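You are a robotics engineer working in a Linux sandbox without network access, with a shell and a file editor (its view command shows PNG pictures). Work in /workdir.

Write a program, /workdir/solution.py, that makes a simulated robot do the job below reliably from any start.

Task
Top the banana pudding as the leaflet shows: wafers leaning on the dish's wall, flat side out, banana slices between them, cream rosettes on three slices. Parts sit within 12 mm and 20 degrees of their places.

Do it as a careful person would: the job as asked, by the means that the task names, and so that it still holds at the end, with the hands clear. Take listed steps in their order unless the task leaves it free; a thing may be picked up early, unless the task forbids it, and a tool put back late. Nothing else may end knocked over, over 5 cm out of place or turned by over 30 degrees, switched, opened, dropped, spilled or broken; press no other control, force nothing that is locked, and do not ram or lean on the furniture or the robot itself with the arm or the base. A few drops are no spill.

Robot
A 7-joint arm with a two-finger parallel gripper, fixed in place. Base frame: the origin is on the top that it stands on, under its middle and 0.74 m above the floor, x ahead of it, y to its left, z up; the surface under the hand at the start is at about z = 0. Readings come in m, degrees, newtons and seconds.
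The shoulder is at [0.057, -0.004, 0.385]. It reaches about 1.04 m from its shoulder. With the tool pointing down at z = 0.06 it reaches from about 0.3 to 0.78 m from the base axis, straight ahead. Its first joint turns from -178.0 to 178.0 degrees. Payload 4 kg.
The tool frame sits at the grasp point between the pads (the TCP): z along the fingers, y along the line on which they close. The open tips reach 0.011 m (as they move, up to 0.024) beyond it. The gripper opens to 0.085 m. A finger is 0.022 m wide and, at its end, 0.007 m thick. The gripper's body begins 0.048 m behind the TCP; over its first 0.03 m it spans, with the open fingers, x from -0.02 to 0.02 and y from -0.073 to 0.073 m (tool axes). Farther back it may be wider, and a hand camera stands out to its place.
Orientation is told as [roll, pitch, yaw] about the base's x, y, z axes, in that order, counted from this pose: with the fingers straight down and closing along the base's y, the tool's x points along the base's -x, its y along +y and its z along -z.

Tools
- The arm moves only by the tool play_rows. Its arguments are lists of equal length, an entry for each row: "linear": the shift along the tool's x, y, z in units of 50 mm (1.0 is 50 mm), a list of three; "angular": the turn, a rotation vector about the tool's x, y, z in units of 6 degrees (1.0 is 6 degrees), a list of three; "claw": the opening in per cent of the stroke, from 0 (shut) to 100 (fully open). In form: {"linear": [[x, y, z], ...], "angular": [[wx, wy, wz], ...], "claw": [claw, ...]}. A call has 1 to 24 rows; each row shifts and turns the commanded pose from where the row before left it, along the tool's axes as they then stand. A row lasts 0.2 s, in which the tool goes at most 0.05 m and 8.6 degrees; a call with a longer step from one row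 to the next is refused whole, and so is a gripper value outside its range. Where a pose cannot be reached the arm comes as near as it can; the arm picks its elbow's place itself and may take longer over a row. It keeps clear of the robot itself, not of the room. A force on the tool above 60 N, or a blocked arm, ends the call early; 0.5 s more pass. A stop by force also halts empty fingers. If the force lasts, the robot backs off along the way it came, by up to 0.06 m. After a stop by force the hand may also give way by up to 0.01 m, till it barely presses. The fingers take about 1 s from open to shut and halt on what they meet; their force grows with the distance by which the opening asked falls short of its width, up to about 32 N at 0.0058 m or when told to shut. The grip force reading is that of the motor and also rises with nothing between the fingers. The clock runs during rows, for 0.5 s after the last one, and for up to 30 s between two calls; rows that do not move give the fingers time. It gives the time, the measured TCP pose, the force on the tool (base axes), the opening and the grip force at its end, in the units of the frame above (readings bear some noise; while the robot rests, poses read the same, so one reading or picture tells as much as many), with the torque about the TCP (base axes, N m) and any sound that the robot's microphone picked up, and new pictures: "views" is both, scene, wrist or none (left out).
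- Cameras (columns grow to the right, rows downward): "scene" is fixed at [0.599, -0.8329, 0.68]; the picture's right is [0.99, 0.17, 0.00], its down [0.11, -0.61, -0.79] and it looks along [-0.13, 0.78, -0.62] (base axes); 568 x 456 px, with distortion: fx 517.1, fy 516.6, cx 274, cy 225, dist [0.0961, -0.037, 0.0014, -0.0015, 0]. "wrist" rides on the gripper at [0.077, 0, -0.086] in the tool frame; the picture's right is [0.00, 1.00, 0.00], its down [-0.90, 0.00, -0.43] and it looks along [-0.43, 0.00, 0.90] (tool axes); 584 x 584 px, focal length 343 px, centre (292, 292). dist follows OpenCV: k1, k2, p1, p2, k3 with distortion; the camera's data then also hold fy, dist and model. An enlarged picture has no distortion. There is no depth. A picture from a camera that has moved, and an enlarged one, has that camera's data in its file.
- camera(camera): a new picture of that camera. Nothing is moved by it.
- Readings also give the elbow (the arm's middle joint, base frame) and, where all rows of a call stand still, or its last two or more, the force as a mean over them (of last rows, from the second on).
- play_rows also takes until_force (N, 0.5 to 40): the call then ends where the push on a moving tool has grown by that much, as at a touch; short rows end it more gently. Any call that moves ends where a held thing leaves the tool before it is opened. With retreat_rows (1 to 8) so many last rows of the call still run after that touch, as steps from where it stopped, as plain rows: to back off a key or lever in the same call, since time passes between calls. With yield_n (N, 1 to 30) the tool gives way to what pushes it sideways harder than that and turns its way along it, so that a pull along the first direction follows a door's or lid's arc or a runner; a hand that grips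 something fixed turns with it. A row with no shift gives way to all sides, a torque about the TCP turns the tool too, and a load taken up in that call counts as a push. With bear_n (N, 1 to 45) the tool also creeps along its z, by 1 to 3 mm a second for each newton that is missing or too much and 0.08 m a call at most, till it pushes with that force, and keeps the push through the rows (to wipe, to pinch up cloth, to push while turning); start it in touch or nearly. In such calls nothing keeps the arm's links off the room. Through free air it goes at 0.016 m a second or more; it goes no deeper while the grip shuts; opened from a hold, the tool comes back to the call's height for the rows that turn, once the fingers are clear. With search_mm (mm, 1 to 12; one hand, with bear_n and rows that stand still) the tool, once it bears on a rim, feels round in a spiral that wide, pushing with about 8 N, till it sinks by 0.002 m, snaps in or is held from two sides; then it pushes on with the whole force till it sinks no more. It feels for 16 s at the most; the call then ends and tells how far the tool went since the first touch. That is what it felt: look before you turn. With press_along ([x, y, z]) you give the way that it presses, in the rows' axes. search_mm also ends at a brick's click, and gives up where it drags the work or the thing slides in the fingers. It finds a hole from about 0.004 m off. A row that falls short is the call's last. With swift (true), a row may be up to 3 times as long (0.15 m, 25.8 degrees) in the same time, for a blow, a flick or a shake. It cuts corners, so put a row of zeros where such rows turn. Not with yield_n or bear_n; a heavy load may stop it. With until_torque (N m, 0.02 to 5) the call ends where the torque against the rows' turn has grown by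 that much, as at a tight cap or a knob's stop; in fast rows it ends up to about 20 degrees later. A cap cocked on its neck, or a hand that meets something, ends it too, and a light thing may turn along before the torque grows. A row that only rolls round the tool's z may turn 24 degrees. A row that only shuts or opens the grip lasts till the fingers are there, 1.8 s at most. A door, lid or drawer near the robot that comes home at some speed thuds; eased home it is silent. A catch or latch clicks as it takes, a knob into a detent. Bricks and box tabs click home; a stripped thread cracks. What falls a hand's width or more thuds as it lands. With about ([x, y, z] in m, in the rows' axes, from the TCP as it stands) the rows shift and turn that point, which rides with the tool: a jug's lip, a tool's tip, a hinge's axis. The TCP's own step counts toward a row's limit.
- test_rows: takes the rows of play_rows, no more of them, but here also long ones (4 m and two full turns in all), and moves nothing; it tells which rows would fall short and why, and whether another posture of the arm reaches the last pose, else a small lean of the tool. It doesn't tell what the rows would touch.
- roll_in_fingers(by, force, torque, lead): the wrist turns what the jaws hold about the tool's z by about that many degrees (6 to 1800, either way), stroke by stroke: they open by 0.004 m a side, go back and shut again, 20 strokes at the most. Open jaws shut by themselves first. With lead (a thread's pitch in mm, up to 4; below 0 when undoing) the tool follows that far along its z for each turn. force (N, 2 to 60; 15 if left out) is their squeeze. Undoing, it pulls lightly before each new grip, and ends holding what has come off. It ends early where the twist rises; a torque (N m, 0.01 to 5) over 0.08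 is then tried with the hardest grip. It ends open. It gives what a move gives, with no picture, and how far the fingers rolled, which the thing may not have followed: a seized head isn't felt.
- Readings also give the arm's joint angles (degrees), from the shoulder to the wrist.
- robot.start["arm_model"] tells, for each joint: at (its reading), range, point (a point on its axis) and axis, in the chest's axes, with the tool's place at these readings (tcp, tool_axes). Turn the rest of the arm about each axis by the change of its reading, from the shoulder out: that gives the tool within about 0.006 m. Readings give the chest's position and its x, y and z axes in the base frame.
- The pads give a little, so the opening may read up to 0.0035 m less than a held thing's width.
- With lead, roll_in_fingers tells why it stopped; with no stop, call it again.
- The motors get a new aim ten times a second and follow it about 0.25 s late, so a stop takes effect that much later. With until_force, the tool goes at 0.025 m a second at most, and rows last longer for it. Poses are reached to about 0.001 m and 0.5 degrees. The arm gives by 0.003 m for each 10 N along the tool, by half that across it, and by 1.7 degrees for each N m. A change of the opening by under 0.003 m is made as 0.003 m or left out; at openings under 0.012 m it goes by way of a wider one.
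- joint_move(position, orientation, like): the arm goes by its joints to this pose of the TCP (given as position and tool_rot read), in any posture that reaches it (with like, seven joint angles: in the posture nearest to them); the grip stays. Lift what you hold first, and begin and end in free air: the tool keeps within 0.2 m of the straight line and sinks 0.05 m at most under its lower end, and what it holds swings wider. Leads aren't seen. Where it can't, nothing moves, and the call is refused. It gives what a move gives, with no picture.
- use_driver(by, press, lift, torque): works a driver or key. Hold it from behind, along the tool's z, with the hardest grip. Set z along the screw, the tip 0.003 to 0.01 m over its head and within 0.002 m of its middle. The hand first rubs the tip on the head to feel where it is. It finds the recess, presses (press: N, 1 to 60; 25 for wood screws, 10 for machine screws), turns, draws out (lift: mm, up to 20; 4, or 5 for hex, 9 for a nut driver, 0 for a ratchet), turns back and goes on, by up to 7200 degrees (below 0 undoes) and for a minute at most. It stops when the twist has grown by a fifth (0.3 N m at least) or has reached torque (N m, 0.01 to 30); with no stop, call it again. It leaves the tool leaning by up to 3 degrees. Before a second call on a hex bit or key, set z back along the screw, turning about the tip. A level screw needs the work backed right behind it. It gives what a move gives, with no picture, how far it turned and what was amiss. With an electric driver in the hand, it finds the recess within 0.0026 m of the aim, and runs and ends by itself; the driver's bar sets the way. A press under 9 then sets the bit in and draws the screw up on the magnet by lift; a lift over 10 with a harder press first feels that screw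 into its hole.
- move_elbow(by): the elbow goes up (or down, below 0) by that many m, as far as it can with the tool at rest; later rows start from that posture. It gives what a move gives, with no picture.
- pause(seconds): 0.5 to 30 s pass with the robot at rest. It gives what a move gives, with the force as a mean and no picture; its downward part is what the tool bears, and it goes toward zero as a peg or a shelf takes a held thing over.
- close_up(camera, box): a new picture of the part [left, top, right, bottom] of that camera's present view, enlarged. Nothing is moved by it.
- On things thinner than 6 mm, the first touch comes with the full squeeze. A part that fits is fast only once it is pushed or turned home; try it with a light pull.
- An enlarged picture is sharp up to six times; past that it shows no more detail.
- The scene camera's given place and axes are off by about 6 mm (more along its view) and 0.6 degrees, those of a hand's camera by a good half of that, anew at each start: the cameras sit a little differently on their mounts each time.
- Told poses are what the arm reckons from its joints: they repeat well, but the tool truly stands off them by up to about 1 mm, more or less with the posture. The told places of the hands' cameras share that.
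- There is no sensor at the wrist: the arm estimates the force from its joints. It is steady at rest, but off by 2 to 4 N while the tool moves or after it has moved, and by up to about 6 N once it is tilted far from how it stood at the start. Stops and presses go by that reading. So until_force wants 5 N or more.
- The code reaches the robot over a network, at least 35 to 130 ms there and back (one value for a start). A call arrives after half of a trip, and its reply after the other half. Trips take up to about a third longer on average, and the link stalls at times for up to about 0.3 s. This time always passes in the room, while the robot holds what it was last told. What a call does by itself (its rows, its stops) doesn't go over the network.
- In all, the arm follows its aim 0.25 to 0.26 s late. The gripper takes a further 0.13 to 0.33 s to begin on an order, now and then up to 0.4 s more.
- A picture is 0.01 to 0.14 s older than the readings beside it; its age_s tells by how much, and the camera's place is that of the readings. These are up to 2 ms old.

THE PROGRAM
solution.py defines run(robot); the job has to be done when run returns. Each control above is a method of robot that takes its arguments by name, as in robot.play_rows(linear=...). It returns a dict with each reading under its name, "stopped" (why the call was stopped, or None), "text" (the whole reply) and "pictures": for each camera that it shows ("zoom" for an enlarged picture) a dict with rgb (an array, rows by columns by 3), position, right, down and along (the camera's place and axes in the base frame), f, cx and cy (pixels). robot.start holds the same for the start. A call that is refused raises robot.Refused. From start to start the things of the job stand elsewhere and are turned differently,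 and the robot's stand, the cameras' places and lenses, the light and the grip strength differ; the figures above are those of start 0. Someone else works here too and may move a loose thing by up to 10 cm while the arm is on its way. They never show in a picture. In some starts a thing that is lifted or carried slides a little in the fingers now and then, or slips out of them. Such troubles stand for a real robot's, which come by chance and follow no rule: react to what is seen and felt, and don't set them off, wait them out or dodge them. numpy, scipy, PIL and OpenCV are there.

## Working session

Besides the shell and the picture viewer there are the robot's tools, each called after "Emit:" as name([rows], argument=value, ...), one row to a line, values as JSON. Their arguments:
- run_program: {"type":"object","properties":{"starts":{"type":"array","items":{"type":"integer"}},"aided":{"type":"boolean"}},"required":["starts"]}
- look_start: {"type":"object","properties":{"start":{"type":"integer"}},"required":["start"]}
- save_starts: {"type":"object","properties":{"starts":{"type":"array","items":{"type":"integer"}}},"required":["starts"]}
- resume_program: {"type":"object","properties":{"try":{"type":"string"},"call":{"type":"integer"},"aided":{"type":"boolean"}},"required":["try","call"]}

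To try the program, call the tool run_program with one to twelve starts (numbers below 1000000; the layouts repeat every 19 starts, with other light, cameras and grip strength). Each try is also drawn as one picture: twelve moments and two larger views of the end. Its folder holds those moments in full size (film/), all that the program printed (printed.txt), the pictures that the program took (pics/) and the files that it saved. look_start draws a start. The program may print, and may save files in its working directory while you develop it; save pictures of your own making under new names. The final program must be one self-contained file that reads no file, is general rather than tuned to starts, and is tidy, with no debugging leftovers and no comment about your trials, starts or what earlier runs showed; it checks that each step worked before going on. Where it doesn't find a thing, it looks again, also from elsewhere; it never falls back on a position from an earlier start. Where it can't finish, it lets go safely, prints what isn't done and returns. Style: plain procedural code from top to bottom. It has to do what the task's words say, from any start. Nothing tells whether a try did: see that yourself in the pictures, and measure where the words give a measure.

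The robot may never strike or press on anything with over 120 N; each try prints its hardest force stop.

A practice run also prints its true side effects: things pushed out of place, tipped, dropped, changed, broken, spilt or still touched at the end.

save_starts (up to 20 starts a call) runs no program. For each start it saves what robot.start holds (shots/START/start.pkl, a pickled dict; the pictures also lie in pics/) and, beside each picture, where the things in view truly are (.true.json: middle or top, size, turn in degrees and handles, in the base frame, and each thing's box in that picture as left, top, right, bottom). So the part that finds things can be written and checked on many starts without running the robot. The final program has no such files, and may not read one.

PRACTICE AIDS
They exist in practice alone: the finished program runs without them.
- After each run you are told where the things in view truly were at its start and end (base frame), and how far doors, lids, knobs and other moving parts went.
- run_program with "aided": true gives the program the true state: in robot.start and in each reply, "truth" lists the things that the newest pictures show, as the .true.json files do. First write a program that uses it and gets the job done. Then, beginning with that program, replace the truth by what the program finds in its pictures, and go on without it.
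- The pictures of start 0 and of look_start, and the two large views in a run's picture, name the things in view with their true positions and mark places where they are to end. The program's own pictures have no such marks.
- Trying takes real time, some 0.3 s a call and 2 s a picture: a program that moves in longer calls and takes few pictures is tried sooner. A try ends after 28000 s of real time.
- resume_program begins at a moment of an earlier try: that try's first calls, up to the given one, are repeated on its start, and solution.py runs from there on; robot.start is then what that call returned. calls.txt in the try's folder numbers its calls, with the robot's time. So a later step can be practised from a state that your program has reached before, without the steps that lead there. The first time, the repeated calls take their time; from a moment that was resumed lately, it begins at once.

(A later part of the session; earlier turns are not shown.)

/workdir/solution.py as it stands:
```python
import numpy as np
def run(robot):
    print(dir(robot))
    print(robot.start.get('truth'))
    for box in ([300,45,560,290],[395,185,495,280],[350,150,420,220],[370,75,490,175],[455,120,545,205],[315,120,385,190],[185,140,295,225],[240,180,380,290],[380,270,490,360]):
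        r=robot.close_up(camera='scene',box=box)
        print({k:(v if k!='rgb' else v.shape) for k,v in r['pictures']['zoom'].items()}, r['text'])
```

```bash
cd /workdir; ls -R runs/002_start0; head -c 1500 runs/002_start0/printed.txt; cat runs/002_start0/calls.txt; python3 -c "
import cv2,glob,numpy as np
f=sorted(glob.glob('runs/002_start0/pics/*zoom*.png'))
g=[cv2.imread(x) for x in f]
cv2.imwrite('tmp/z.png',np.vstack([np.hstack(g[i:i+3]) for i in (0,3,6)]))
"
python3 -c "
import json, numpy as np
np.set_printoptions(precision=3,suppress=True,linewidth=200)
for s in range(19):
    t=json.load(open(f'shots/{s}/pics/000_scene.true.json'))['things']
    d=[x for x in t if 'dish' in x['name']]
    if not d: print(s,set(x['name'] for x in t),len(t)); continue
    d=d[0]
    a=np.radians(d['yaw']);R=np.array([[np.cos(a),np.sin(a)],[-np.sin(a),np.cos(a)]])
    print(s,d['centre'],d['yaw'],d['size'],d['foot_top_z'],len(t))
    for n in ['wafer','slice','rosette']:
        print('   ',n,[(tuple(np.round(1000*R@(np.array(x['centre'][:2])-d['centre'][:2])).astype(int).tolist()),round(x['yaw']-d['yaw']) if n=='wafer' else round(np.hypot(*x['centre'][:2])*1000)) for x in t if n in x['name']], set(tuple(x['size']) for x in t if n in x['name']))
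"
```

```text
runs/002_start0:
calls.txt
film
film.png
pics
printed.txt
solution.py

runs/002_start0/film:
00_0s.png
01_0s.png
02_0s.png
03_0s.png
04_0s.png
05_0s.png
06_0s.png
07_0s.png
08_0s.png
09_0s.png
10_0s.png
11_0s.png

runs/002_start0/pics:
000_scene.json
000_scene.png
000_wrist.json
000_wrist.png
001_zoom.json
001_zoom.png
002_zoom.json
002_zoom.png
003_zoom.json
003_zoom.png
004_zoom.json
004_zoom.png
005_zoom.json
005_zoom.png
006_zoom.json
006_zoom.png
007_zoom.json
007_zoom.png
008_zoom.json
008_zoom.png
009_zoom.json
009_zoom.png
['Refused', '__class__', '__delattr__', '__dict__', '__dir__', '__doc__', '__eq__', '__firstlineno__', '__format__', '__ge__', '__getattr__', '__getattribute__', '__getstate__', '__gt__', '__hash__', '__init__', '__init_subclass__', '__le__', '__lt__', '__module__', '__ne__', '__new__', '__reduce__', '__reduce_ex__', '__repr__', '__setattr__', '__sizeof__', '__static_attributes__', '__str__', '__subclasshook__', '__weakref__', '_answer', '_n', 'start']
[{'name': 'large wafer', 'centre': [0.336, 0.194, 0.034], 'size': [0.037, 0.037, 0.01], 'yaw': -45.0, 'tilt': 90, 'foot_top_z': [0.016, 0.053]}, {'name': 'thick banana slice', 'centre': [0.59, -0.272, 0.022], 'size': [0.03, 0.029, 0.011], 'yaw': -45.0, 'tilt': 0, 'foot_top_z': [0.016, 0.027]}, {'name': 'large wafer', 'centre': [0.389, 0.141, 0.034], 'size': [0.037, 0.037, 0.01], 'yaw': -45.0, 'tilt': 90, 'foot_top_z': [0.016, 0.053]}, {'name': 'thick banana slice', 'centre': [0.64, -0.322, 0.022], 'size': [0.03, 0.029, 0.011], 'yaw': 10.0, 'tilt': 0, 'foot_top_z': [0.016, 0.027]}, {'name': 'large wafer', 'centre': [0.442, 0.088, 0.034], 'size': [0.037, 0.037, 0.01], 'yaw': -45.0, 'tilt': 90, 'foot_top_z': [0.016, 0.053]}, {'name': 'thick banana slice', 'centre': [0.689, -0.371, 0.022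], 'size': [0.03, 0.029, 0.011], 'yaw': 65.0, 'tilt': 0, 'foot_top_z': [0.016, 0.027]}, {'name': 'large wafer', 'centre': [0.265, 0.124, 0.034], 'size': [0.037, 0.037, 0.01], 'yaw': -45.0, 'tilt': 90, 'foot_top_z': [0.016, 0.053]}, {'name': 'thick b1 0.1 s close_up
2 0.1 s close_up
3 0.1 s close_up
4 0.2 s close_up
5 0.3 s close_up
6 0.3 s close_up
7 0.4 s close_up
8 0.4 s close_up
9 0.5 s close_up
0 [0.534, -0.074, 0.041] -45.0 [0.2, 0.15, 0.05] [0.016, 0.066] 16
    wafer [((-330, 49), 0), ((-255, 49), 0), ((-180, 49), 0), ((-330, -50), 0), ((-255, -50), 0), ((-180, -50), 0)] {(0.037, 0.037, 0.01)}
    slice [((180, -100), 650), ((250, -100), 716), ((320, -100), 783), ((180, -25), 679), ((250, -25), 743), ((339, -9), 831)] {(0.03, 0.029, 0.011)}
    rosette [((180, 70), 727), ((250, 69), 786), ((320, 70), 848)] {(0.025, 0.025, 0.024)}
1 {'large wafer', 'frozen cream rosette', 'thick banana slice'} 15
2 {'large wafer', 'frozen cream rosette', 'thick banana slice', 'pudding leaflet'} 16
3 {'large wafer', 'frozen cream rosette', 'thick banana slice', 'pudding leaflet'} 16
4 {'large wafer', 'frozen cream rosette', 'thick banana slice', 'pudding leaflet'} 16
5 [0.534, -0.074, 0.041] -45.0 [0.2, 0.15, 0.05] [0.016, 0.066] 16
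    wafer [((-330, 49), 0), ((-255, 49), 0), ((-180, 49), 0), ((-330, -50), 0), ((-255, -50), 0), ((-180, -50), 0)] {(0.037, 0.037, 0.01)}
    slice [((162, -90), 637), ((250, -100), 716), ((339, -101), 801), ((180, -25), 679), ((250, -25), 743), ((320, -25), 807)] {(0.03, 0.029, 0.011)}
    rosette [((180, 70), 727), ((250, 69), 786), ((320, 70), 848)] {(0.025, 0.025, 0.024)}
6 [0.534, -0.074, 0.041] -45.0 [0.2, 0.15, 0.05] [0.016, 0.066] 16
    wafer [((-330, 49), 0), ((-255, 49), 0), ((-180, 49), 0), ((-330, -50), 0), ((-255, -50), 0), ((-180, -50), 0)] {(0.037, 0.037, 0.01)}
    slice [((180, -100), 650), ((238, -86), 710), ((320, -100), 783), ((165, -7), 675), ((250, -25), 743), ((320, -25), 807)] {(0.03, 0.029, 0.011)}
    rosette [((180, 70), 727), ((250, 69), 786), ((320, 70), 848)] {(0.025, 0.025, 0.024)}
7 {'large wafer', 'frozen cream rosette', 'thick banana slice'} 15
8 [0.569, -0.11, 0.041] -45.0 [0.2, 0.15, 0.05] [0.016, 0.066] 16
    wafer [((-330, 50), 0), ((-255, 50), 0), ((-180, 50), 0), ((-330, -49), 0), ((-255, -49), 0), ((-180, -49), 0)] {(0.037, 0.037, 0.01)}
    slice [((180, -100), 698), ((250, -100), 764), ((320, -100), 831), ((187, -45), 724), ((250, -25), 789), ((320, -25), 855)] {(0.03, 0.029, 0.011)}
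    rosette [((190, 72), 778), ((238, 69), 819), ((339, 64), 907)] {(0.025, 0.025, 0.024)}
9 {'large wafer', 'frozen cream rosette', 'thick banana slice'} 15
10 {'large wafer', 'frozen cream rosette', 'thick banana slice', 'pudding leaflet'} 16
11 [0.534, -0.074, 0.041] -45.0 [0.2, 0.15, 0.05] [0.016, 0.066] 16
    wafer [((-330, 49), 0), ((-255, 49), 0), ((-180, 49), 0), ((-330, -50), 0), ((-255, -50), 0), ((-180, -50), 0)] {(0.037, 0.037, 0.01)}
    slice [((180, -100), 650), ((250, -100), 716), ((320, -100), 783), ((180, -25), 679), ((250, -25), 743), ((315, -33), 800)] {(0.03, 0.029, 0.011)}
    rosette [((180, 70), 727), ((250, 69), 786), ((320, 70), 848)] {(0.025, 0.025, 0.024)}
12 [0.534, -0.074, 0.041] -45.0 [0.2, 0.15, 0.05] [0.016, 0.066] 16
    wafer [((-330, 49), 0), ((-255, 49), 0), ((-180, 49), 0), ((-330, -50), 0), ((-255, -50), 0), ((-180, -50), 0)] {(0.037, 0.037, 0.01)}
    slice [((180, -100), 650), ((250, -100), 716), ((306, -111), 767), ((180, -25), 679), ((262, -19), 757), ((307, -33), 793)] {(0.03, 0.029, 0.011)}
    rosette [((180, 70), 727), ((267, 90), 811), ((320, 70), 848)] {(0.025, 0.025, 0.024)}
13 {'large wafer', 'frozen cream rosette', 'thick banana slice', 'pudding leaflet'} 16
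14 [0.534, -0.074, 0.041] -45.0 [0.2, 0.15, 0.05] [0.016, 0.066] 16
    wafer [((-330, 49), 0), ((-255, 49), 0), ((-180, 49), 0), ((-330, -50), 0), ((-255, -50), 0), ((-180, -50), 0)] {(0.037, 0.037, 0.01)}
    slice [((180, -100), 650), ((250, -100), 716), ((320, -100), 783), ((180, -25), 679), ((250, -25), 743), ((320, -25), 807)] {(0.03, 0.029, 0.011)}
    rosette [((162, 90), 723), ((250, 69), 786), ((339, 80), 869)] {(0.025, 0.025, 0.024)}
15 {'large wafer', 'frozen cream rosette', 'thick banana slice'} 15
16 [0.534, -0.074, 0.041] -45.0 [0.2, 0.15, 0.05] [0.016, 0.066] 15
    wafer [((-330, 49), 0), ((-255, 49), 0), ((-180, 49), 0), ((-180, -50), 0)] {(0.037, 0.037, 0.01)}
    slice [((190, -90), 663), ((250, -100), 716), ((331, -81), 799), ((180, -25), 679), ((250, -25), 743), ((320, -25), 807)] {(0.03, 0.029, 0.011)}
    rosette [((180, 70), 727), ((250, 69), 786), ((320, 70), 848)] {(0.025, 0.025, 0.024)}
17 [0.569, -0.11, 0.041] -45.0 [0.2, 0.15, 0.05] [0.016, 0.066] 16
    wafer [((-330, 50), 0), ((-255, 50), 0), ((-180, 50), 0), ((-330, -49), 0), ((-255, -49), 0), ((-180, -49), 0)] {(0.037, 0.037, 0.01)}
    slice [((180, -100), 698), ((250, -100), 764), ((327, -85), 842), ((180, -25), 725), ((245, -42), 778), ((320, -25), 855)] {(0.03, 0.029, 0.011)}
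    rosette [((180, 71), 769), ((250, 70), 830), ((320, 71), 892)] {(0.025, 0.025, 0.024)}
18 [0.569, -0.11, 0.041] -45.0 [0.2, 0.15, 0.05] [0.016, 0.066] 16
    wafer [((-330, 50), 0), ((-255, 50), 0), ((-180, 50), 0), ((-330, -49), 0), ((-255, -49), 0), ((-180, -49), 0)] {(0.037, 0.037, 0.01)}
    slice [((180, -100), 698), ((244, -81), 764), ((320, -100), 831), ((168, -26), 713), ((250, -25), 789), ((320, -25), 855)] {(0.03, 0.029, 0.011)}
    rosette [((187, 81), 781), ((250, 70), 830), ((320, 71), 892)] {(0.025, 0.025, 0.024)}
```

View /workdir/tmp/z.png

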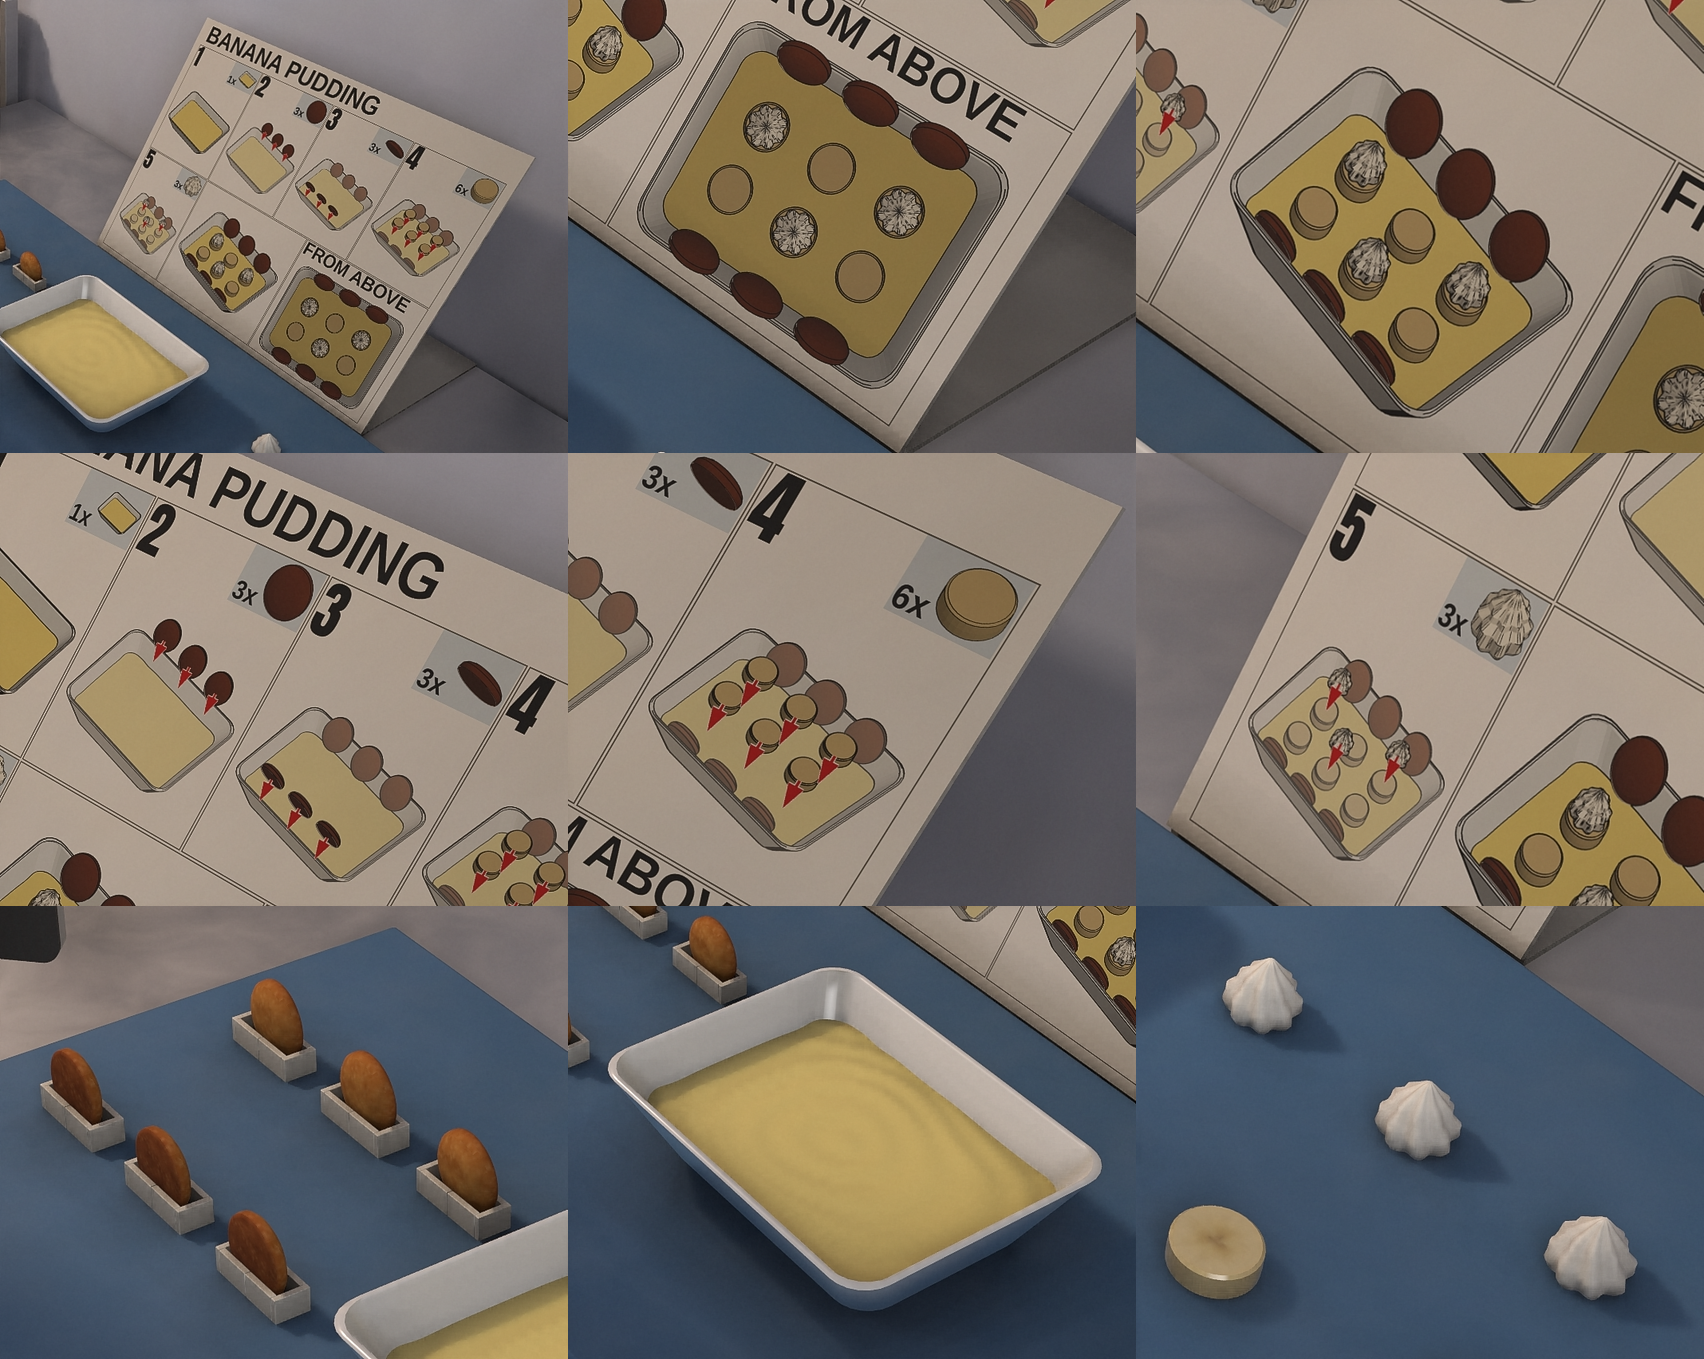

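View /workdir/runs/002_start0/film.png

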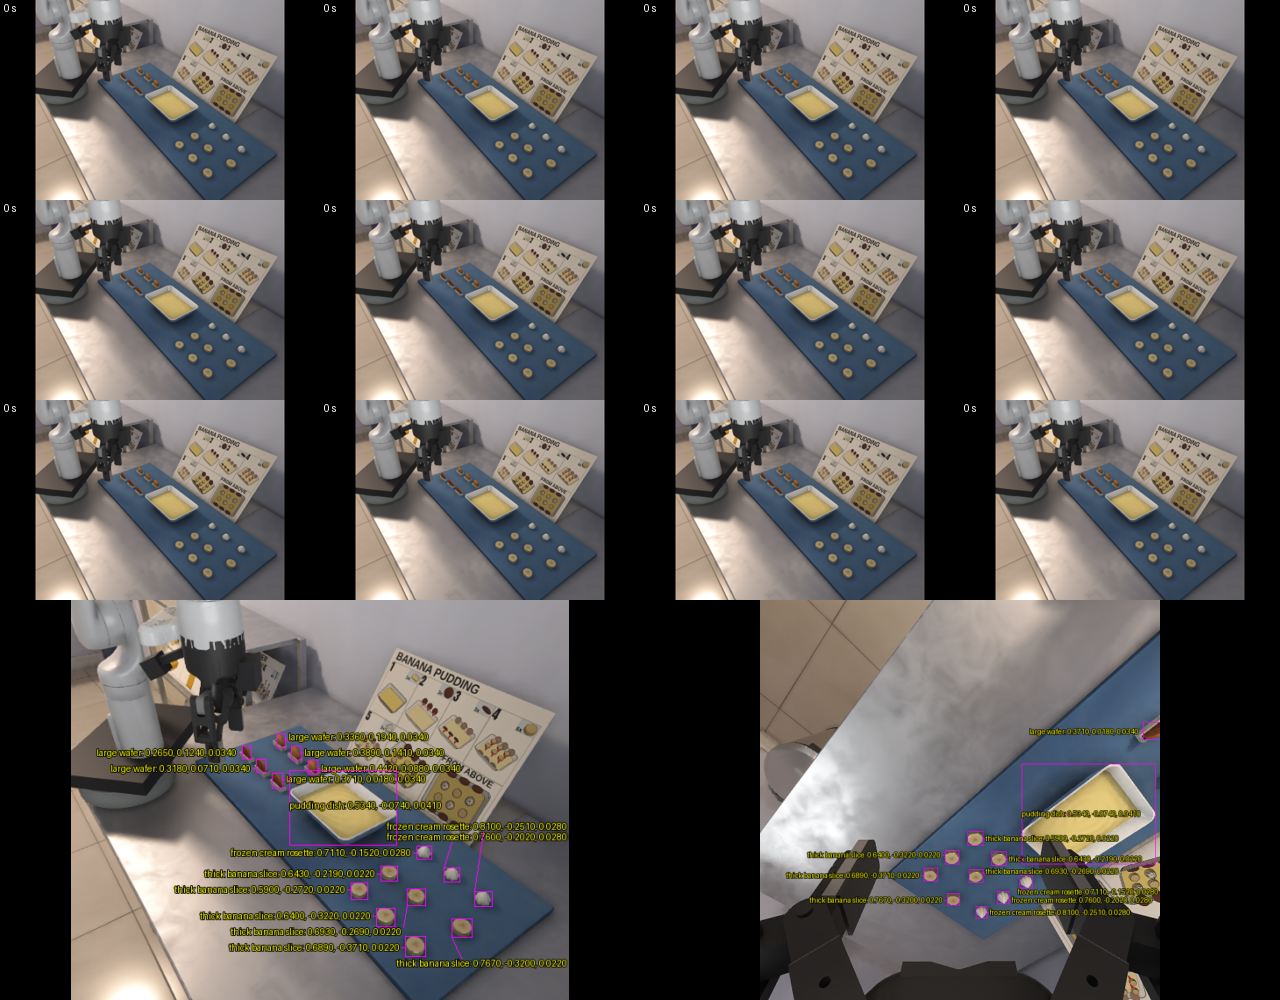

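```bash
cd /workdir; python3 -c "
import json, numpy as np, pickle
np.set_printoptions(precision=3,suppress=True,linewidth=200)
for s in range(19):
    t=json.load(open(f'shots/{s}/pics/000_scene.true.json'))['things']
    t2=json.load(open(f'shots/{s}/pics/000_wrist.true.json'))['things']
    print(s,[(x['name'],x['centre'],x['yaw'],x['size'],x.get('tilt'),x['foot_top_z']) for x in t+t2 if 'pudding' in x['name']])
    w=[x for x in t if 'wafer' in x['name']]
    print('    W',[(x['centre'],x['yaw']) for x in w])
    print('    R',[(x['centre'], round(np.hypot(*x['centre'][:2])*1000)) for x in t if 'ros' in x['name']])
"
```

```text
0 [('pudding dish', [0.534, -0.074, 0.041], -45.0, [0.2, 0.15, 0.05], 0, [0.016, 0.066]), ('pudding dish', [0.534, -0.074, 0.041], -45.0, [0.2, 0.15, 0.05], 0, [0.016, 0.066])]
    W [([0.336, 0.194, 0.034], -45.0), ([0.389, 0.141, 0.034], -45.0), ([0.442, 0.088, 0.034], -45.0), ([0.265, 0.124, 0.034], -45.0), ([0.318, 0.071, 0.034], -45.0), ([0.371, 0.018, 0.034], -45.0)]
    R [([0.711, -0.152, 0.028], 727), ([0.76, -0.202, 0.028], 786), ([0.81, -0.251, 0.028], 848)]
1 []
    W [([0.336, 0.194, 0.034], -45.0), ([0.389, 0.141, 0.034], -45.0), ([0.442, 0.088, 0.034], -45.0), ([0.265, 0.124, 0.034], -45.0), ([0.318, 0.071, 0.034], -45.0), ([0.371, 0.018, 0.034], -45.0)]
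    R [([0.692, -0.146, 0.028], 707), ([0.745, -0.19, 0.028], 769), ([0.825, -0.257, 0.028], 864)]
2 [('pudding leaflet', [0.726, 0.118, 0.133], -45.0, [0.42, 0.193, 0.265], 0, [0.0, 0.265]), ('pudding leaflet', [0.726, 0.118, 0.133], -45.0, [0.42, 0.193, 0.265], 0, [0.0, 0.265])]
    W [([0.336, 0.194, 0.034], -45.0), ([0.389, 0.141, 0.034], -45.0), ([0.442, 0.088, 0.034], -45.0), ([0.265, 0.124, 0.034], -45.0), ([0.318, 0.071, 0.034], -45.0), ([0.371, 0.018, 0.034], -45.0)]
    R [([0.711, -0.152, 0.028], 727), ([0.763, -0.217, 0.028], 793), ([0.81, -0.251, 0.028], 848)]
3 [('pudding leaflet', [0.726, 0.118, 0.133], -45.0, [0.42, 0.193, 0.265], 0, [0.0, 0.265]), ('pudding leaflet', [0.726, 0.118, 0.133], -45.0, [0.42, 0.193, 0.265], 0, [0.0, 0.265])]
    W [([0.336, 0.194, 0.034], -45.0), ([0.389, 0.141, 0.034], -45.0), ([0.442, 0.088, 0.034], -45.0), ([0.265, 0.124, 0.034], -45.0), ([0.318, 0.071, 0.034], -45.0), ([0.371, 0.018, 0.034], -45.0)]
    R [([0.711, -0.152, 0.028], 727), ([0.76, -0.202, 0.028], 786), ([0.81, -0.251, 0.028], 848)]
4 [('pudding leaflet', [0.726, 0.118, 0.133], -45.0, [0.42, 0.193, 0.265], 0, [0.0, 0.265]), ('pudding leaflet', [0.726, 0.118, 0.133], -45.0, [0.42, 0.193, 0.265], 0, [0.0, 0.265])]
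    W [([0.336, 0.194, 0.034], -45.0), ([0.389, 0.141, 0.034], -45.0), ([0.442, 0.088, 0.034], -45.0), ([0.265, 0.124, 0.034], -45.0), ([0.318, 0.071, 0.034], -45.0), ([0.371, 0.018, 0.034], -45.0)]
    R [([0.7, -0.158, 0.028], 718), ([0.76, -0.202, 0.028], 786), ([0.81, -0.251, 0.028], 848)]
5 [('pudding dish', [0.534, -0.074, 0.041], -45.0, [0.2, 0.15, 0.05], 0, [0.016, 0.066]), ('pudding dish', [0.534, -0.074, 0.041], -45.0, [0.2, 0.15, 0.05], 0, [0.016, 0.066])]
    W [([0.336, 0.194, 0.034], -45.0), ([0.389, 0.141, 0.034], -45.0), ([0.442, 0.088, 0.034], -45.0), ([0.265, 0.124, 0.034], -45.0), ([0.318, 0.071, 0.034], -45.0), ([0.371, 0.018, 0.034], -45.0)]
    R [([0.711, -0.152, 0.028], 727), ([0.76, -0.202, 0.028], 786), ([0.81, -0.251, 0.028], 848)]
6 [('pudding dish', [0.534, -0.074, 0.041], -45.0, [0.2, 0.15, 0.05], 0, [0.016, 0.066]), ('pudding dish', [0.534, -0.074, 0.041], -45.0, [0.2, 0.15, 0.05], 0, [0.016, 0.066])]
    W [([0.336, 0.194, 0.034], -45.0), ([0.389, 0.141, 0.034], -45.0), ([0.442, 0.088, 0.034], -45.0), ([0.265, 0.124, 0.034], -45.0), ([0.318, 0.071, 0.034], -45.0), ([0.371, 0.018, 0.034], -45.0)]
    R [([0.711, -0.152, 0.028], 727), ([0.76, -0.202, 0.028], 786), ([0.81, -0.251, 0.028], 848)]
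7 []
    W [([0.15, 0.325, 0.034], 0.0), ([0.225, 0.325, 0.034], 0.0), ([0.3, 0.325, 0.034], 0.0), ([0.15, 0.225, 0.034], 0.0), ([0.225, 0.225, 0.034], 0.0), ([0.3, 0.225, 0.034], 0.0)]
    R [([0.66, 0.345, 0.028], 745), ([0.717, 0.344, 0.028], 795), ([0.814, 0.348, 0.028], 885)]
8 [('pudding dish', [0.569, -0.11, 0.041], -45.0, [0.2, 0.15, 0.05], 0, [0.016, 0.066]), ('pudding dish', [0.569, -0.11, 0.041], -45.0, [0.2, 0.15, 0.05], 0, [0.016, 0.066])]
    W [([0.371, 0.159, 0.034], -45.0), ([0.424, 0.106, 0.034], -45.0), ([0.477, 0.053, 0.034], -45.0), ([0.301, 0.088, 0.034], -45.0), ([0.354, 0.035, 0.034], -45.0), ([0.407, -0.018, 0.034], -45.0)]
    R [([0.754, -0.193, 0.028], 778), ([0.786, -0.23, 0.028], 819), ([0.854, -0.305, 0.028], 907)]
9 []
    W [([0.05, 0.375, 0.034], 0.0), ([0.125, 0.375, 0.034], 0.0), ([0.2, 0.375, 0.034], 0.0), ([0.05, 0.275, 0.034], 0.0), ([0.125, 0.275, 0.034], 0.0), ([0.2, 0.275, 0.034], 0.0)]
    R [([0.546, 0.396, 0.028], 674), ([0.63, 0.395, 0.028], 744), ([0.7, 0.395, 0.028], 804)]
10 [('pudding leaflet', [0.48, 0.547, 0.133], 0.0, [0.42, 0.193, 0.265], 0, [0.0, 0.265]), ('pudding leaflet', [0.48, 0.547, 0.133], 0.0, [0.42, 0.193, 0.265], 0, [0.0, 0.265])]
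    W [([0.15, 0.325, 0.034], 0.0), ([0.225, 0.325, 0.034], 0.0), ([0.3, 0.325, 0.034], 0.0), ([0.15, 0.225, 0.034], 0.0), ([0.225, 0.225, 0.034], 0.0), ([0.3, 0.225, 0.034], 0.0)]
    R [([0.66, 0.345, 0.028], 745), ([0.73, 0.345, 0.028], 807), ([0.8, 0.345, 0.028], 871)]
11 [('pudding dish', [0.534, -0.074, 0.041], -45.0, [0.2, 0.15, 0.05], 0, [0.016, 0.066]), ('pudding dish', [0.534, -0.074, 0.041], -45.0, [0.2, 0.15, 0.05], 0, [0.016, 0.066])]
    W [([0.336, 0.194, 0.034], -45.0), ([0.389, 0.141, 0.034], -45.0), ([0.442, 0.088, 0.034], -45.0), ([0.265, 0.124, 0.034], -45.0), ([0.318, 0.071, 0.034], -45.0), ([0.371, 0.018, 0.034], -45.0)]
    R [([0.711, -0.152, 0.028], 727), ([0.76, -0.202, 0.028], 786), ([0.81, -0.251, 0.028], 848)]
12 [('pudding dish', [0.534, -0.074, 0.041], -45.0, [0.2, 0.15, 0.05], 0, [0.016, 0.066]), ('pudding dish', [0.534, -0.074, 0.041], -45.0, [0.2, 0.15, 0.05], 0, [0.016, 0.066])]
    W [([0.336, 0.194, 0.034], -45.0), ([0.389, 0.141, 0.034], -45.0), ([0.442, 0.088, 0.034], -45.0), ([0.265, 0.124, 0.034], -45.0), ([0.318, 0.071, 0.034], -45.0), ([0.371, 0.018, 0.034], -45.0)]
    R [([0.711, -0.152, 0.028], 727), ([0.786, -0.199, 0.028], 811), ([0.81, -0.251, 0.028], 848)]
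13 [('pudding leaflet', [0.726, 0.118, 0.133], -45.0, [0.42, 0.193, 0.265], 0, [0.0, 0.265]), ('pudding leaflet', [0.726, 0.118, 0.133], -45.0, [0.42, 0.193, 0.265], 0, [0.0, 0.265])]
    W [([0.336, 0.194, 0.034], -45.0), ([0.389, 0.141, 0.034], -45.0), ([0.442, 0.088, 0.034], -45.0), ([0.265, 0.124, 0.034], -45.0), ([0.318, 0.071, 0.034], -45.0), ([0.371, 0.018, 0.034], -45.0)]
    R [([0.689, -0.156, 0.028], 706), ([0.76, -0.202, 0.028], 786), ([0.81, -0.251, 0.028], 848)]
14 [('pudding dish', [0.534, -0.074, 0.041], -45.0, [0.2, 0.15, 0.05], 0, [0.016, 0.066]), ('pudding dish', [0.534, -0.074, 0.041], -45.0, [0.2, 0.15, 0.05], 0, [0.016, 0.066])]
    W [([0.336, 0.194, 0.034], -45.0), ([0.389, 0.141, 0.034], -45.0), ([0.442, 0.088, 0.034], -45.0), ([0.265, 0.124, 0.034], -45.0), ([0.318, 0.071, 0.034], -45.0), ([0.371, 0.018, 0.034], -45.0)]
    R [([0.712, -0.125, 0.028], 723), ([0.76, -0.202, 0.028], 786), ([0.83, -0.257, 0.028], 869)]
15 []
    W [([0.336, 0.194, 0.034], -45.0), ([0.389, 0.141, 0.034], -45.0), ([0.442, 0.088, 0.034], -45.0), ([0.265, 0.124, 0.034], -45.0), ([0.318, 0.071, 0.034], -45.0), ([0.371, 0.018, 0.034], -45.0)]
    R [([0.734, -0.148, 0.028], 749), ([0.76, -0.202, 0.028], 786), ([0.824, -0.24, 0.028], 858)]
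16 [('pudding dish', [0.534, -0.074, 0.041], -45.0, [0.2, 0.15, 0.05], 0, [0.016, 0.066]), ('pudding dish', [0.534, -0.074, 0.041], -45.0, [0.2, 0.15, 0.05], 0, [0.016, 0.066])]
    W [([0.336, 0.194, 0.034], -45.0), ([0.389, 0.141, 0.034], -45.0), ([0.442, 0.088, 0.034], -45.0), ([0.371, 0.018, 0.034], -45.0)]
    R [([0.711, -0.152, 0.028], 727), ([0.76, -0.202, 0.028], 786), ([0.81, -0.251, 0.028], 848)]
17 [('pudding dish', [0.569, -0.11, 0.041], -45.0, [0.2, 0.15, 0.05], 0, [0.016, 0.066]), ('pudding dish', [0.569, -0.11, 0.041], -45.0, [0.2, 0.15, 0.05], 0, [0.016, 0.066])]
    W [([0.371, 0.159, 0.034], -45.0), ([0.424, 0.106, 0.034], -45.0), ([0.477, 0.053, 0.034], -45.0), ([0.301, 0.088, 0.034], -45.0), ([0.354, 0.035, 0.034], -45.0), ([0.407, -0.018, 0.034], -45.0)]
    R [([0.746, -0.187, 0.028], 769), ([0.795, -0.237, 0.028], 830), ([0.845, -0.286, 0.028], 892)]
18 [('pudding dish', [0.569, -0.11, 0.041], -45.0, [0.2, 0.15, 0.05], 0, [0.016, 0.066]), ('pudding dish', [0.569, -0.11, 0.041], -45.0, [0.2, 0.15, 0.05], 0, [0.016, 0.066])]
    W [([0.371, 0.159, 0.034], -45.0), ([0.424, 0.106, 0.034], -45.0), ([0.477, 0.053, 0.034], -45.0), ([0.301, 0.088, 0.034], -45.0), ([0.354, 0.035, 0.034], -45.0), ([0.407, -0.018, 0.034], -45.0)]
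    R [([0.759, -0.185, 0.028], 781), ([0.795, -0.237, 0.028], 830), ([0.845, -0.286, 0.028], 892)]
```

Emit:
look_start(start=7)

```text
time: 0.0
position: [0.5297, -0.1206, 0.2705]
tool_rot: [0.0, 0.0, -0.1]
wrist_force: [0.0, 0.0, 0.0]
ft_torque: [0.0, 0.0, 0.0]
gripper_width: 0.0851
grasp_force: 0.0
joint angles: [12.4, 35.8, 43.5, 91.8, -26.8, 63.3, -142.2]
elbow: [0.3048, 0.0471, 0.724]
chest position: [0.0001, -0.0, 0.3848]
chest axes: [[1.0, -0.0004, 0.0], [0.0004, 1.0, 0.0], [0.0, 0.0, 1.0]]
pictures: runs/003_start7/pics/000_scene.png, runs/003_start7/pics/000_wrist.png
```

View /workdir/runs/003_start7/pics/000_scene.png

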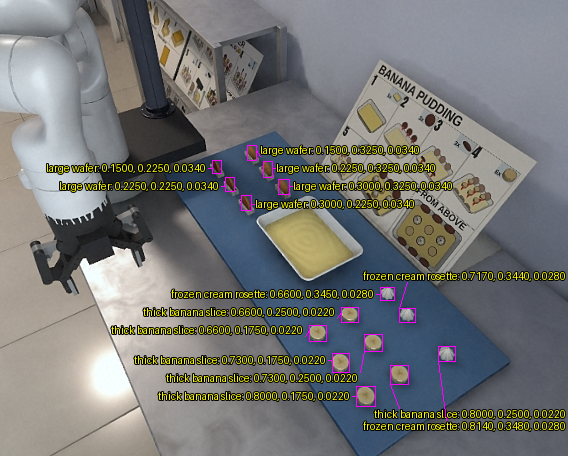

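```bash
cd /workdir; python3 -c "
import pickle, numpy as np, cv2
ims=[]
for s in range(19):
    d=pickle.load(open(f'shots/{s}/start.pkl','rb'))
    im=d['pictures']['wrist']['rgb'].copy()
    im=cv2.resize(im,(340,340),interpolation=cv2.INTER_AREA)
    cv2.putText(im,str(s),(10,30),0,1,(255,0,0),2)
    ims.append(im)
    print(s,d['joint angles'],d['elbow'])
ims.append(ims[0]*0)
cv2.imwrite('tmp/w.png',np.vstack([np.hstack(ims[i:i+5]) for i in range(0,20,5)])[:,:,::-1])
"
```

```text
0 [-39.5, 21.7, 5.5, 92.0, -2.3, 66.3, -134.5] [0.177, -0.103, 0.7761]
1 [-52.8, 30.7, 11.2, 79.9, -5.9, 69.7, -115.4] [0.1861, -0.1749, 0.746]
2 [27.3, 37.9, -12.2, 73.0, 7.9, 69.9, 140.3] [0.291, 0.113, 0.7182]
3 [17.8, 26.6, -25.4, 80.4, 11.5, 75.5, 136.3] [0.239, 0.0511, 0.762]
4 [32.3, 21.3, -12.3, 102.2, 5.2, 57.1, 133.5] [0.191, 0.076, 0.777]
5 [1.8, 29.9, 39.6, 83.2, -19.3, 73.9, -140.6] [0.274, -0.0001, 0.7471]
6 [19.5, 32.4, 51.8, 87.2, -26.1, 73.1, -144.4] [0.2789, 0.0701, 0.7369]
7 [12.4, 35.8, 43.5, 91.8, -26.8, 63.3, -142.2] [0.3048, 0.0471, 0.724]
8 [38.8, 49.1, 83.1, 87.8, -48.8, 86.2, -135.0] [0.3179, 0.193, 0.6561]
9 [-37.8, 48.2, -66.7, 88.5, 45.6, 73.9, 144.8] [0.2989, -0.1971, 0.6698]
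10 [70.1, 25.6, -10.1, 96.1, 5.1, 58.6, 98.1] [0.127, 0.168, 0.7651]
11 [-44.2, 36.0, -79.3, 95.4, 36.0, 79.3, 139.7] [0.226, -0.1761, 0.7289]
12 [19.6, 31.8, 49.0, 84.2, -24.3, 75.1, -148.5] [0.2751, 0.0691, 0.7402]
13 [30.6, 27.5, -12.5, 93.0, 6.6, 60.3, 134.9] [0.2289, 0.0939, 0.7591]
14 [23.8, 34.7, 52.1, 87.9, -28.3, 71.4, -147.4] [0.2859, 0.0911, 0.7279]
15 [-54.4, 33.2, 4.2, 84.9, -2.7, 62.1, -120.8] [0.1901, -0.1912, 0.737]
16 [-14.6, 29.4, 24.5, 93.8, -13.6, 59.7, -136.8] [0.26, -0.0581, 0.75]
17 [-52.1, 21.9, 3.4, 99.8, -1.5, 58.4, -123.9] [0.1521, -0.1271, 0.775]
18 [-46.9, 25.4, 4.1, 89.4, -1.9, 65.3, -128.6] [0.1799, -0.136, 0.765]
```

View /workdir/tmp/w.png

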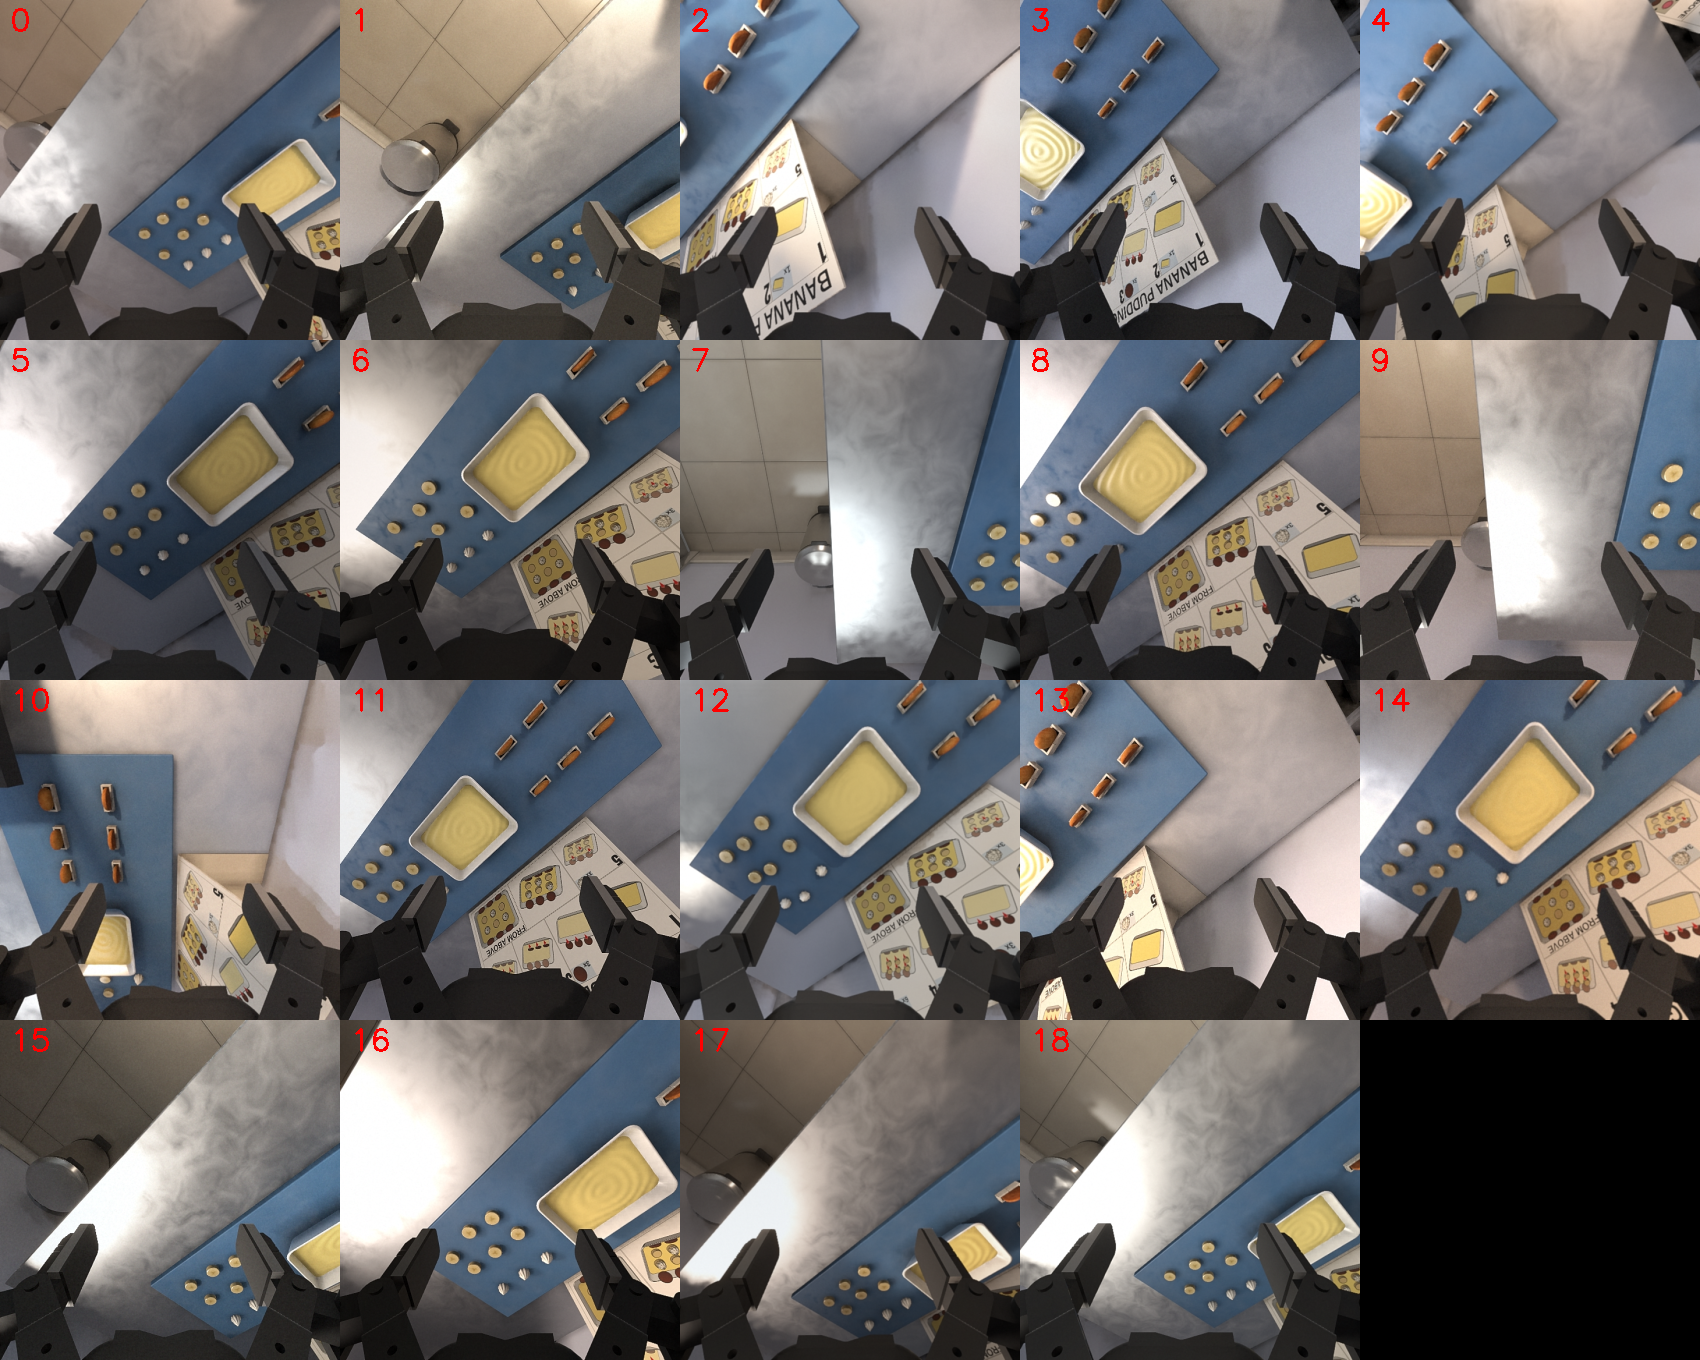

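```bash
cd /workdir; mkdir -p dev; cat > dev/lib0.py <<'E'
import numpy as np, cv2, pickle
from scipy.spatial.transform import Rotation as Rot
np.set_printoptions(precision=4,suppress=True,linewidth=200)
R0=np.diag([-1.,1,-1])
S={}
def rot(axis,deg):
    a=np.array(axis,float); return Rot.from_rotvec(a/np.linalg.norm(a)*np.radians(deg)).as_matrix()
def pose(r):
    return np.array(r['position']),Rot.from_euler('xyz',r['tool_rot'],degrees=True).as_matrix()@R0
def rpy(R):
    return Rot.from_matrix(R@R0).as_euler('xyz',degrees=True).tolist()
def hand(heading,tilt=0,lean=0):
    # tool x points along heading; tilt swings the fingers toward tool x; lean rolls about heading
    return rot([0,0,1],heading)@rot([1,0,0],lean)@rot([0,1,0],-tilt)@np.diag([1.,-1,-1])
def show(tag,r):
    print(tag,r.get('time'),r.get('position'),r.get('tool_rot'),'F',r.get('wrist_force'),'w',r.get('gripper_width'),r.get('grasp_force'),r.get('joint angles'),r.get('stopped'))
def init(robot):
    S['r']=robot.start; S['claw']=100; S['p'],S['R']=pose(robot.start)
def jm(robot,p,R,like=None):
    kw={} if like is None else dict(like=list(like))
    r=robot.joint_move(position=list(map(float,p)),orientation=rpy(R),**kw)
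    S['r']=r; S['p'],S['R']=np.array(p,float),R; show('jm',r); return r
def go(robot,p=None,R=None,claw=None,step=0.04,hold=0,measured=False,**kw):
    p0,Ra=pose(S['r']) if measured else (S['p'],S['R'])
    p=p0 if p is None else np.array(p,float); R=Ra if R is None else R
    if claw is not None: S['claw']=claw
    rv=Rot.from_matrix(Ra.T@R).as_rotvec()
    n=int(max(1,np.ceil(np.linalg.norm(p-p0)/step),np.ceil(np.degrees(np.linalg.norm(rv))/7)))
    lin=[];ang=[];Rc=Ra
    for i in range(n):
        lin.append((Rc.T@(p-p0)/n/0.05).tolist()); ang.append((np.degrees(rv)/n/6).tolist()); Rc=Rc@Rot.from_rotvec(rv/n).as_matrix()
    lin+=[[0,0,0]]*hold; ang+=[[0,0,0]]*hold
    for i in range(0,len(lin),24):
        r=robot.play_rows(linear=lin[i:i+24],angular=ang[i:i+24],claw=[S['claw']]*len(lin[i:i+24]),**kw)
    S['r']=r; S['p'],S['R']=p,R
    pm,Rm=pose(r)
    show('go',r); print('     err',(pm-p)*1000,np.degrees(Rot.from_matrix(Rm@R.T).as_rotvec()))
    return r
def proj(c,P):
    d=np.atleast_2d(P)-c['position']; x=d@c['right']/(d@c['along']); y=d@c['down']/(d@c['along'])
    if 'dist' in c:
        k1,k2,p1,p2,k3=c['dist']; r2=x*x+y*y; k=1+k1*r2+k2*r2*r2+k3*r2**3
        x,y=x*k+2*p1*x*y+p2*(r2+2*x*x),y*k+p1*(r2+2*y*y)+2*p2*x*y
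    return np.c_[c['f']*x+c['cx'],c.get('fy',c['f'])*y+c['cy']]
def zoom(robot,cam,c,P,half):
    u,v=proj(c,P)[0]; h=half*c['f']/((np.array(P)-c['position'])@c['along'])
    H,W=c['rgb'].shape[:2]
    box=[max(0,int(u-h)),max(0,int(v-h)),min(W,int(u+h)),min(H,int(v+h))]
    return robot.close_up(camera=cam,box=box)['pictures']['zoom']
E
cat > dev/e1.py <<'E'
def run(robot):
    init(robot)
    sc=robot.start['pictures']['scene']
    D=np.array([0.534,-0.074,0.0]); A=rot([0,0,1],-45)
    W=lambda u,v,z: D+A@np.array([u,v,z])
    r=jm(robot,W(0,0,0.25),hand(-45),like=[8,30,0,80,0,70,40]); print(r['text']); print(r.keys())
    c=robot.camera(camera='wrist'); print(c['text'],c.keys()); c=c['pictures']['wrist']
    zoom(robot,'wrist',c,W(0,0,0.05),0.12)
    zoom(robot,'scene',sc,W(0,0,0.33),0.15)
    go(robot,W(0,0,0.15)); c=robot.camera(camera='wrist')['pictures']['wrist']
    go(robot,W(0,0,0.15),claw=30,hold=3); c=robot.camera(camera='wrist')['pictures']['wrist']
    zoom(robot,'scene',sc,W(0,0,0.2),0.1)
    go(robot,W(0,0,0.15),claw=100,hold=3)
    # leaflet, camera on the near side looking at it
    go(robot,W(0.05,0.05,0.25),hand(-135,-20))
    c=robot.camera(camera='wrist')['pictures']['wrist']
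    zoom(robot,'wrist',c,W(0.12,0.21,0.055),0.075)
    zoom(robot,'wrist',c,W(-0.03,0.21,0.055),0.075)
    zoom(robot,'scene',sc,W(0.05,0.0,0.33),0.15)
    go(robot,W(-0.22,0,0.15),hand(-45))
    c=robot.camera(camera='wrist')['pictures']['wrist']
    zoom(robot,'wrist',c,W(-0.18,0.05,0.035),0.035)
    go(robot,W(-0.18,0.05,0.1),hand(-45))
    c=robot.camera(camera='wrist')['pictures']['wrist']
    zoom(robot,'wrist',c,W(-0.18,0.05,0.035),0.035)
    go(robot,W(0.2,0,0.2),hand(-20,20))
    c=robot.camera(camera='wrist')['pictures']['wrist']
    go(robot,W(0.32,0.07,0.08),hand(-20,30))
    c=robot.camera(camera='wrist')['pictures']['wrist']
    zoom(robot,'wrist',c,W(0.32,0.07,0.028),0.03)
    zoom(robot,'scene',sc,W(0.28,0.07,0.12),0.15)
E
cat dev/lib0.py dev/e1.py > solution.py
```

```text
(no output)
```

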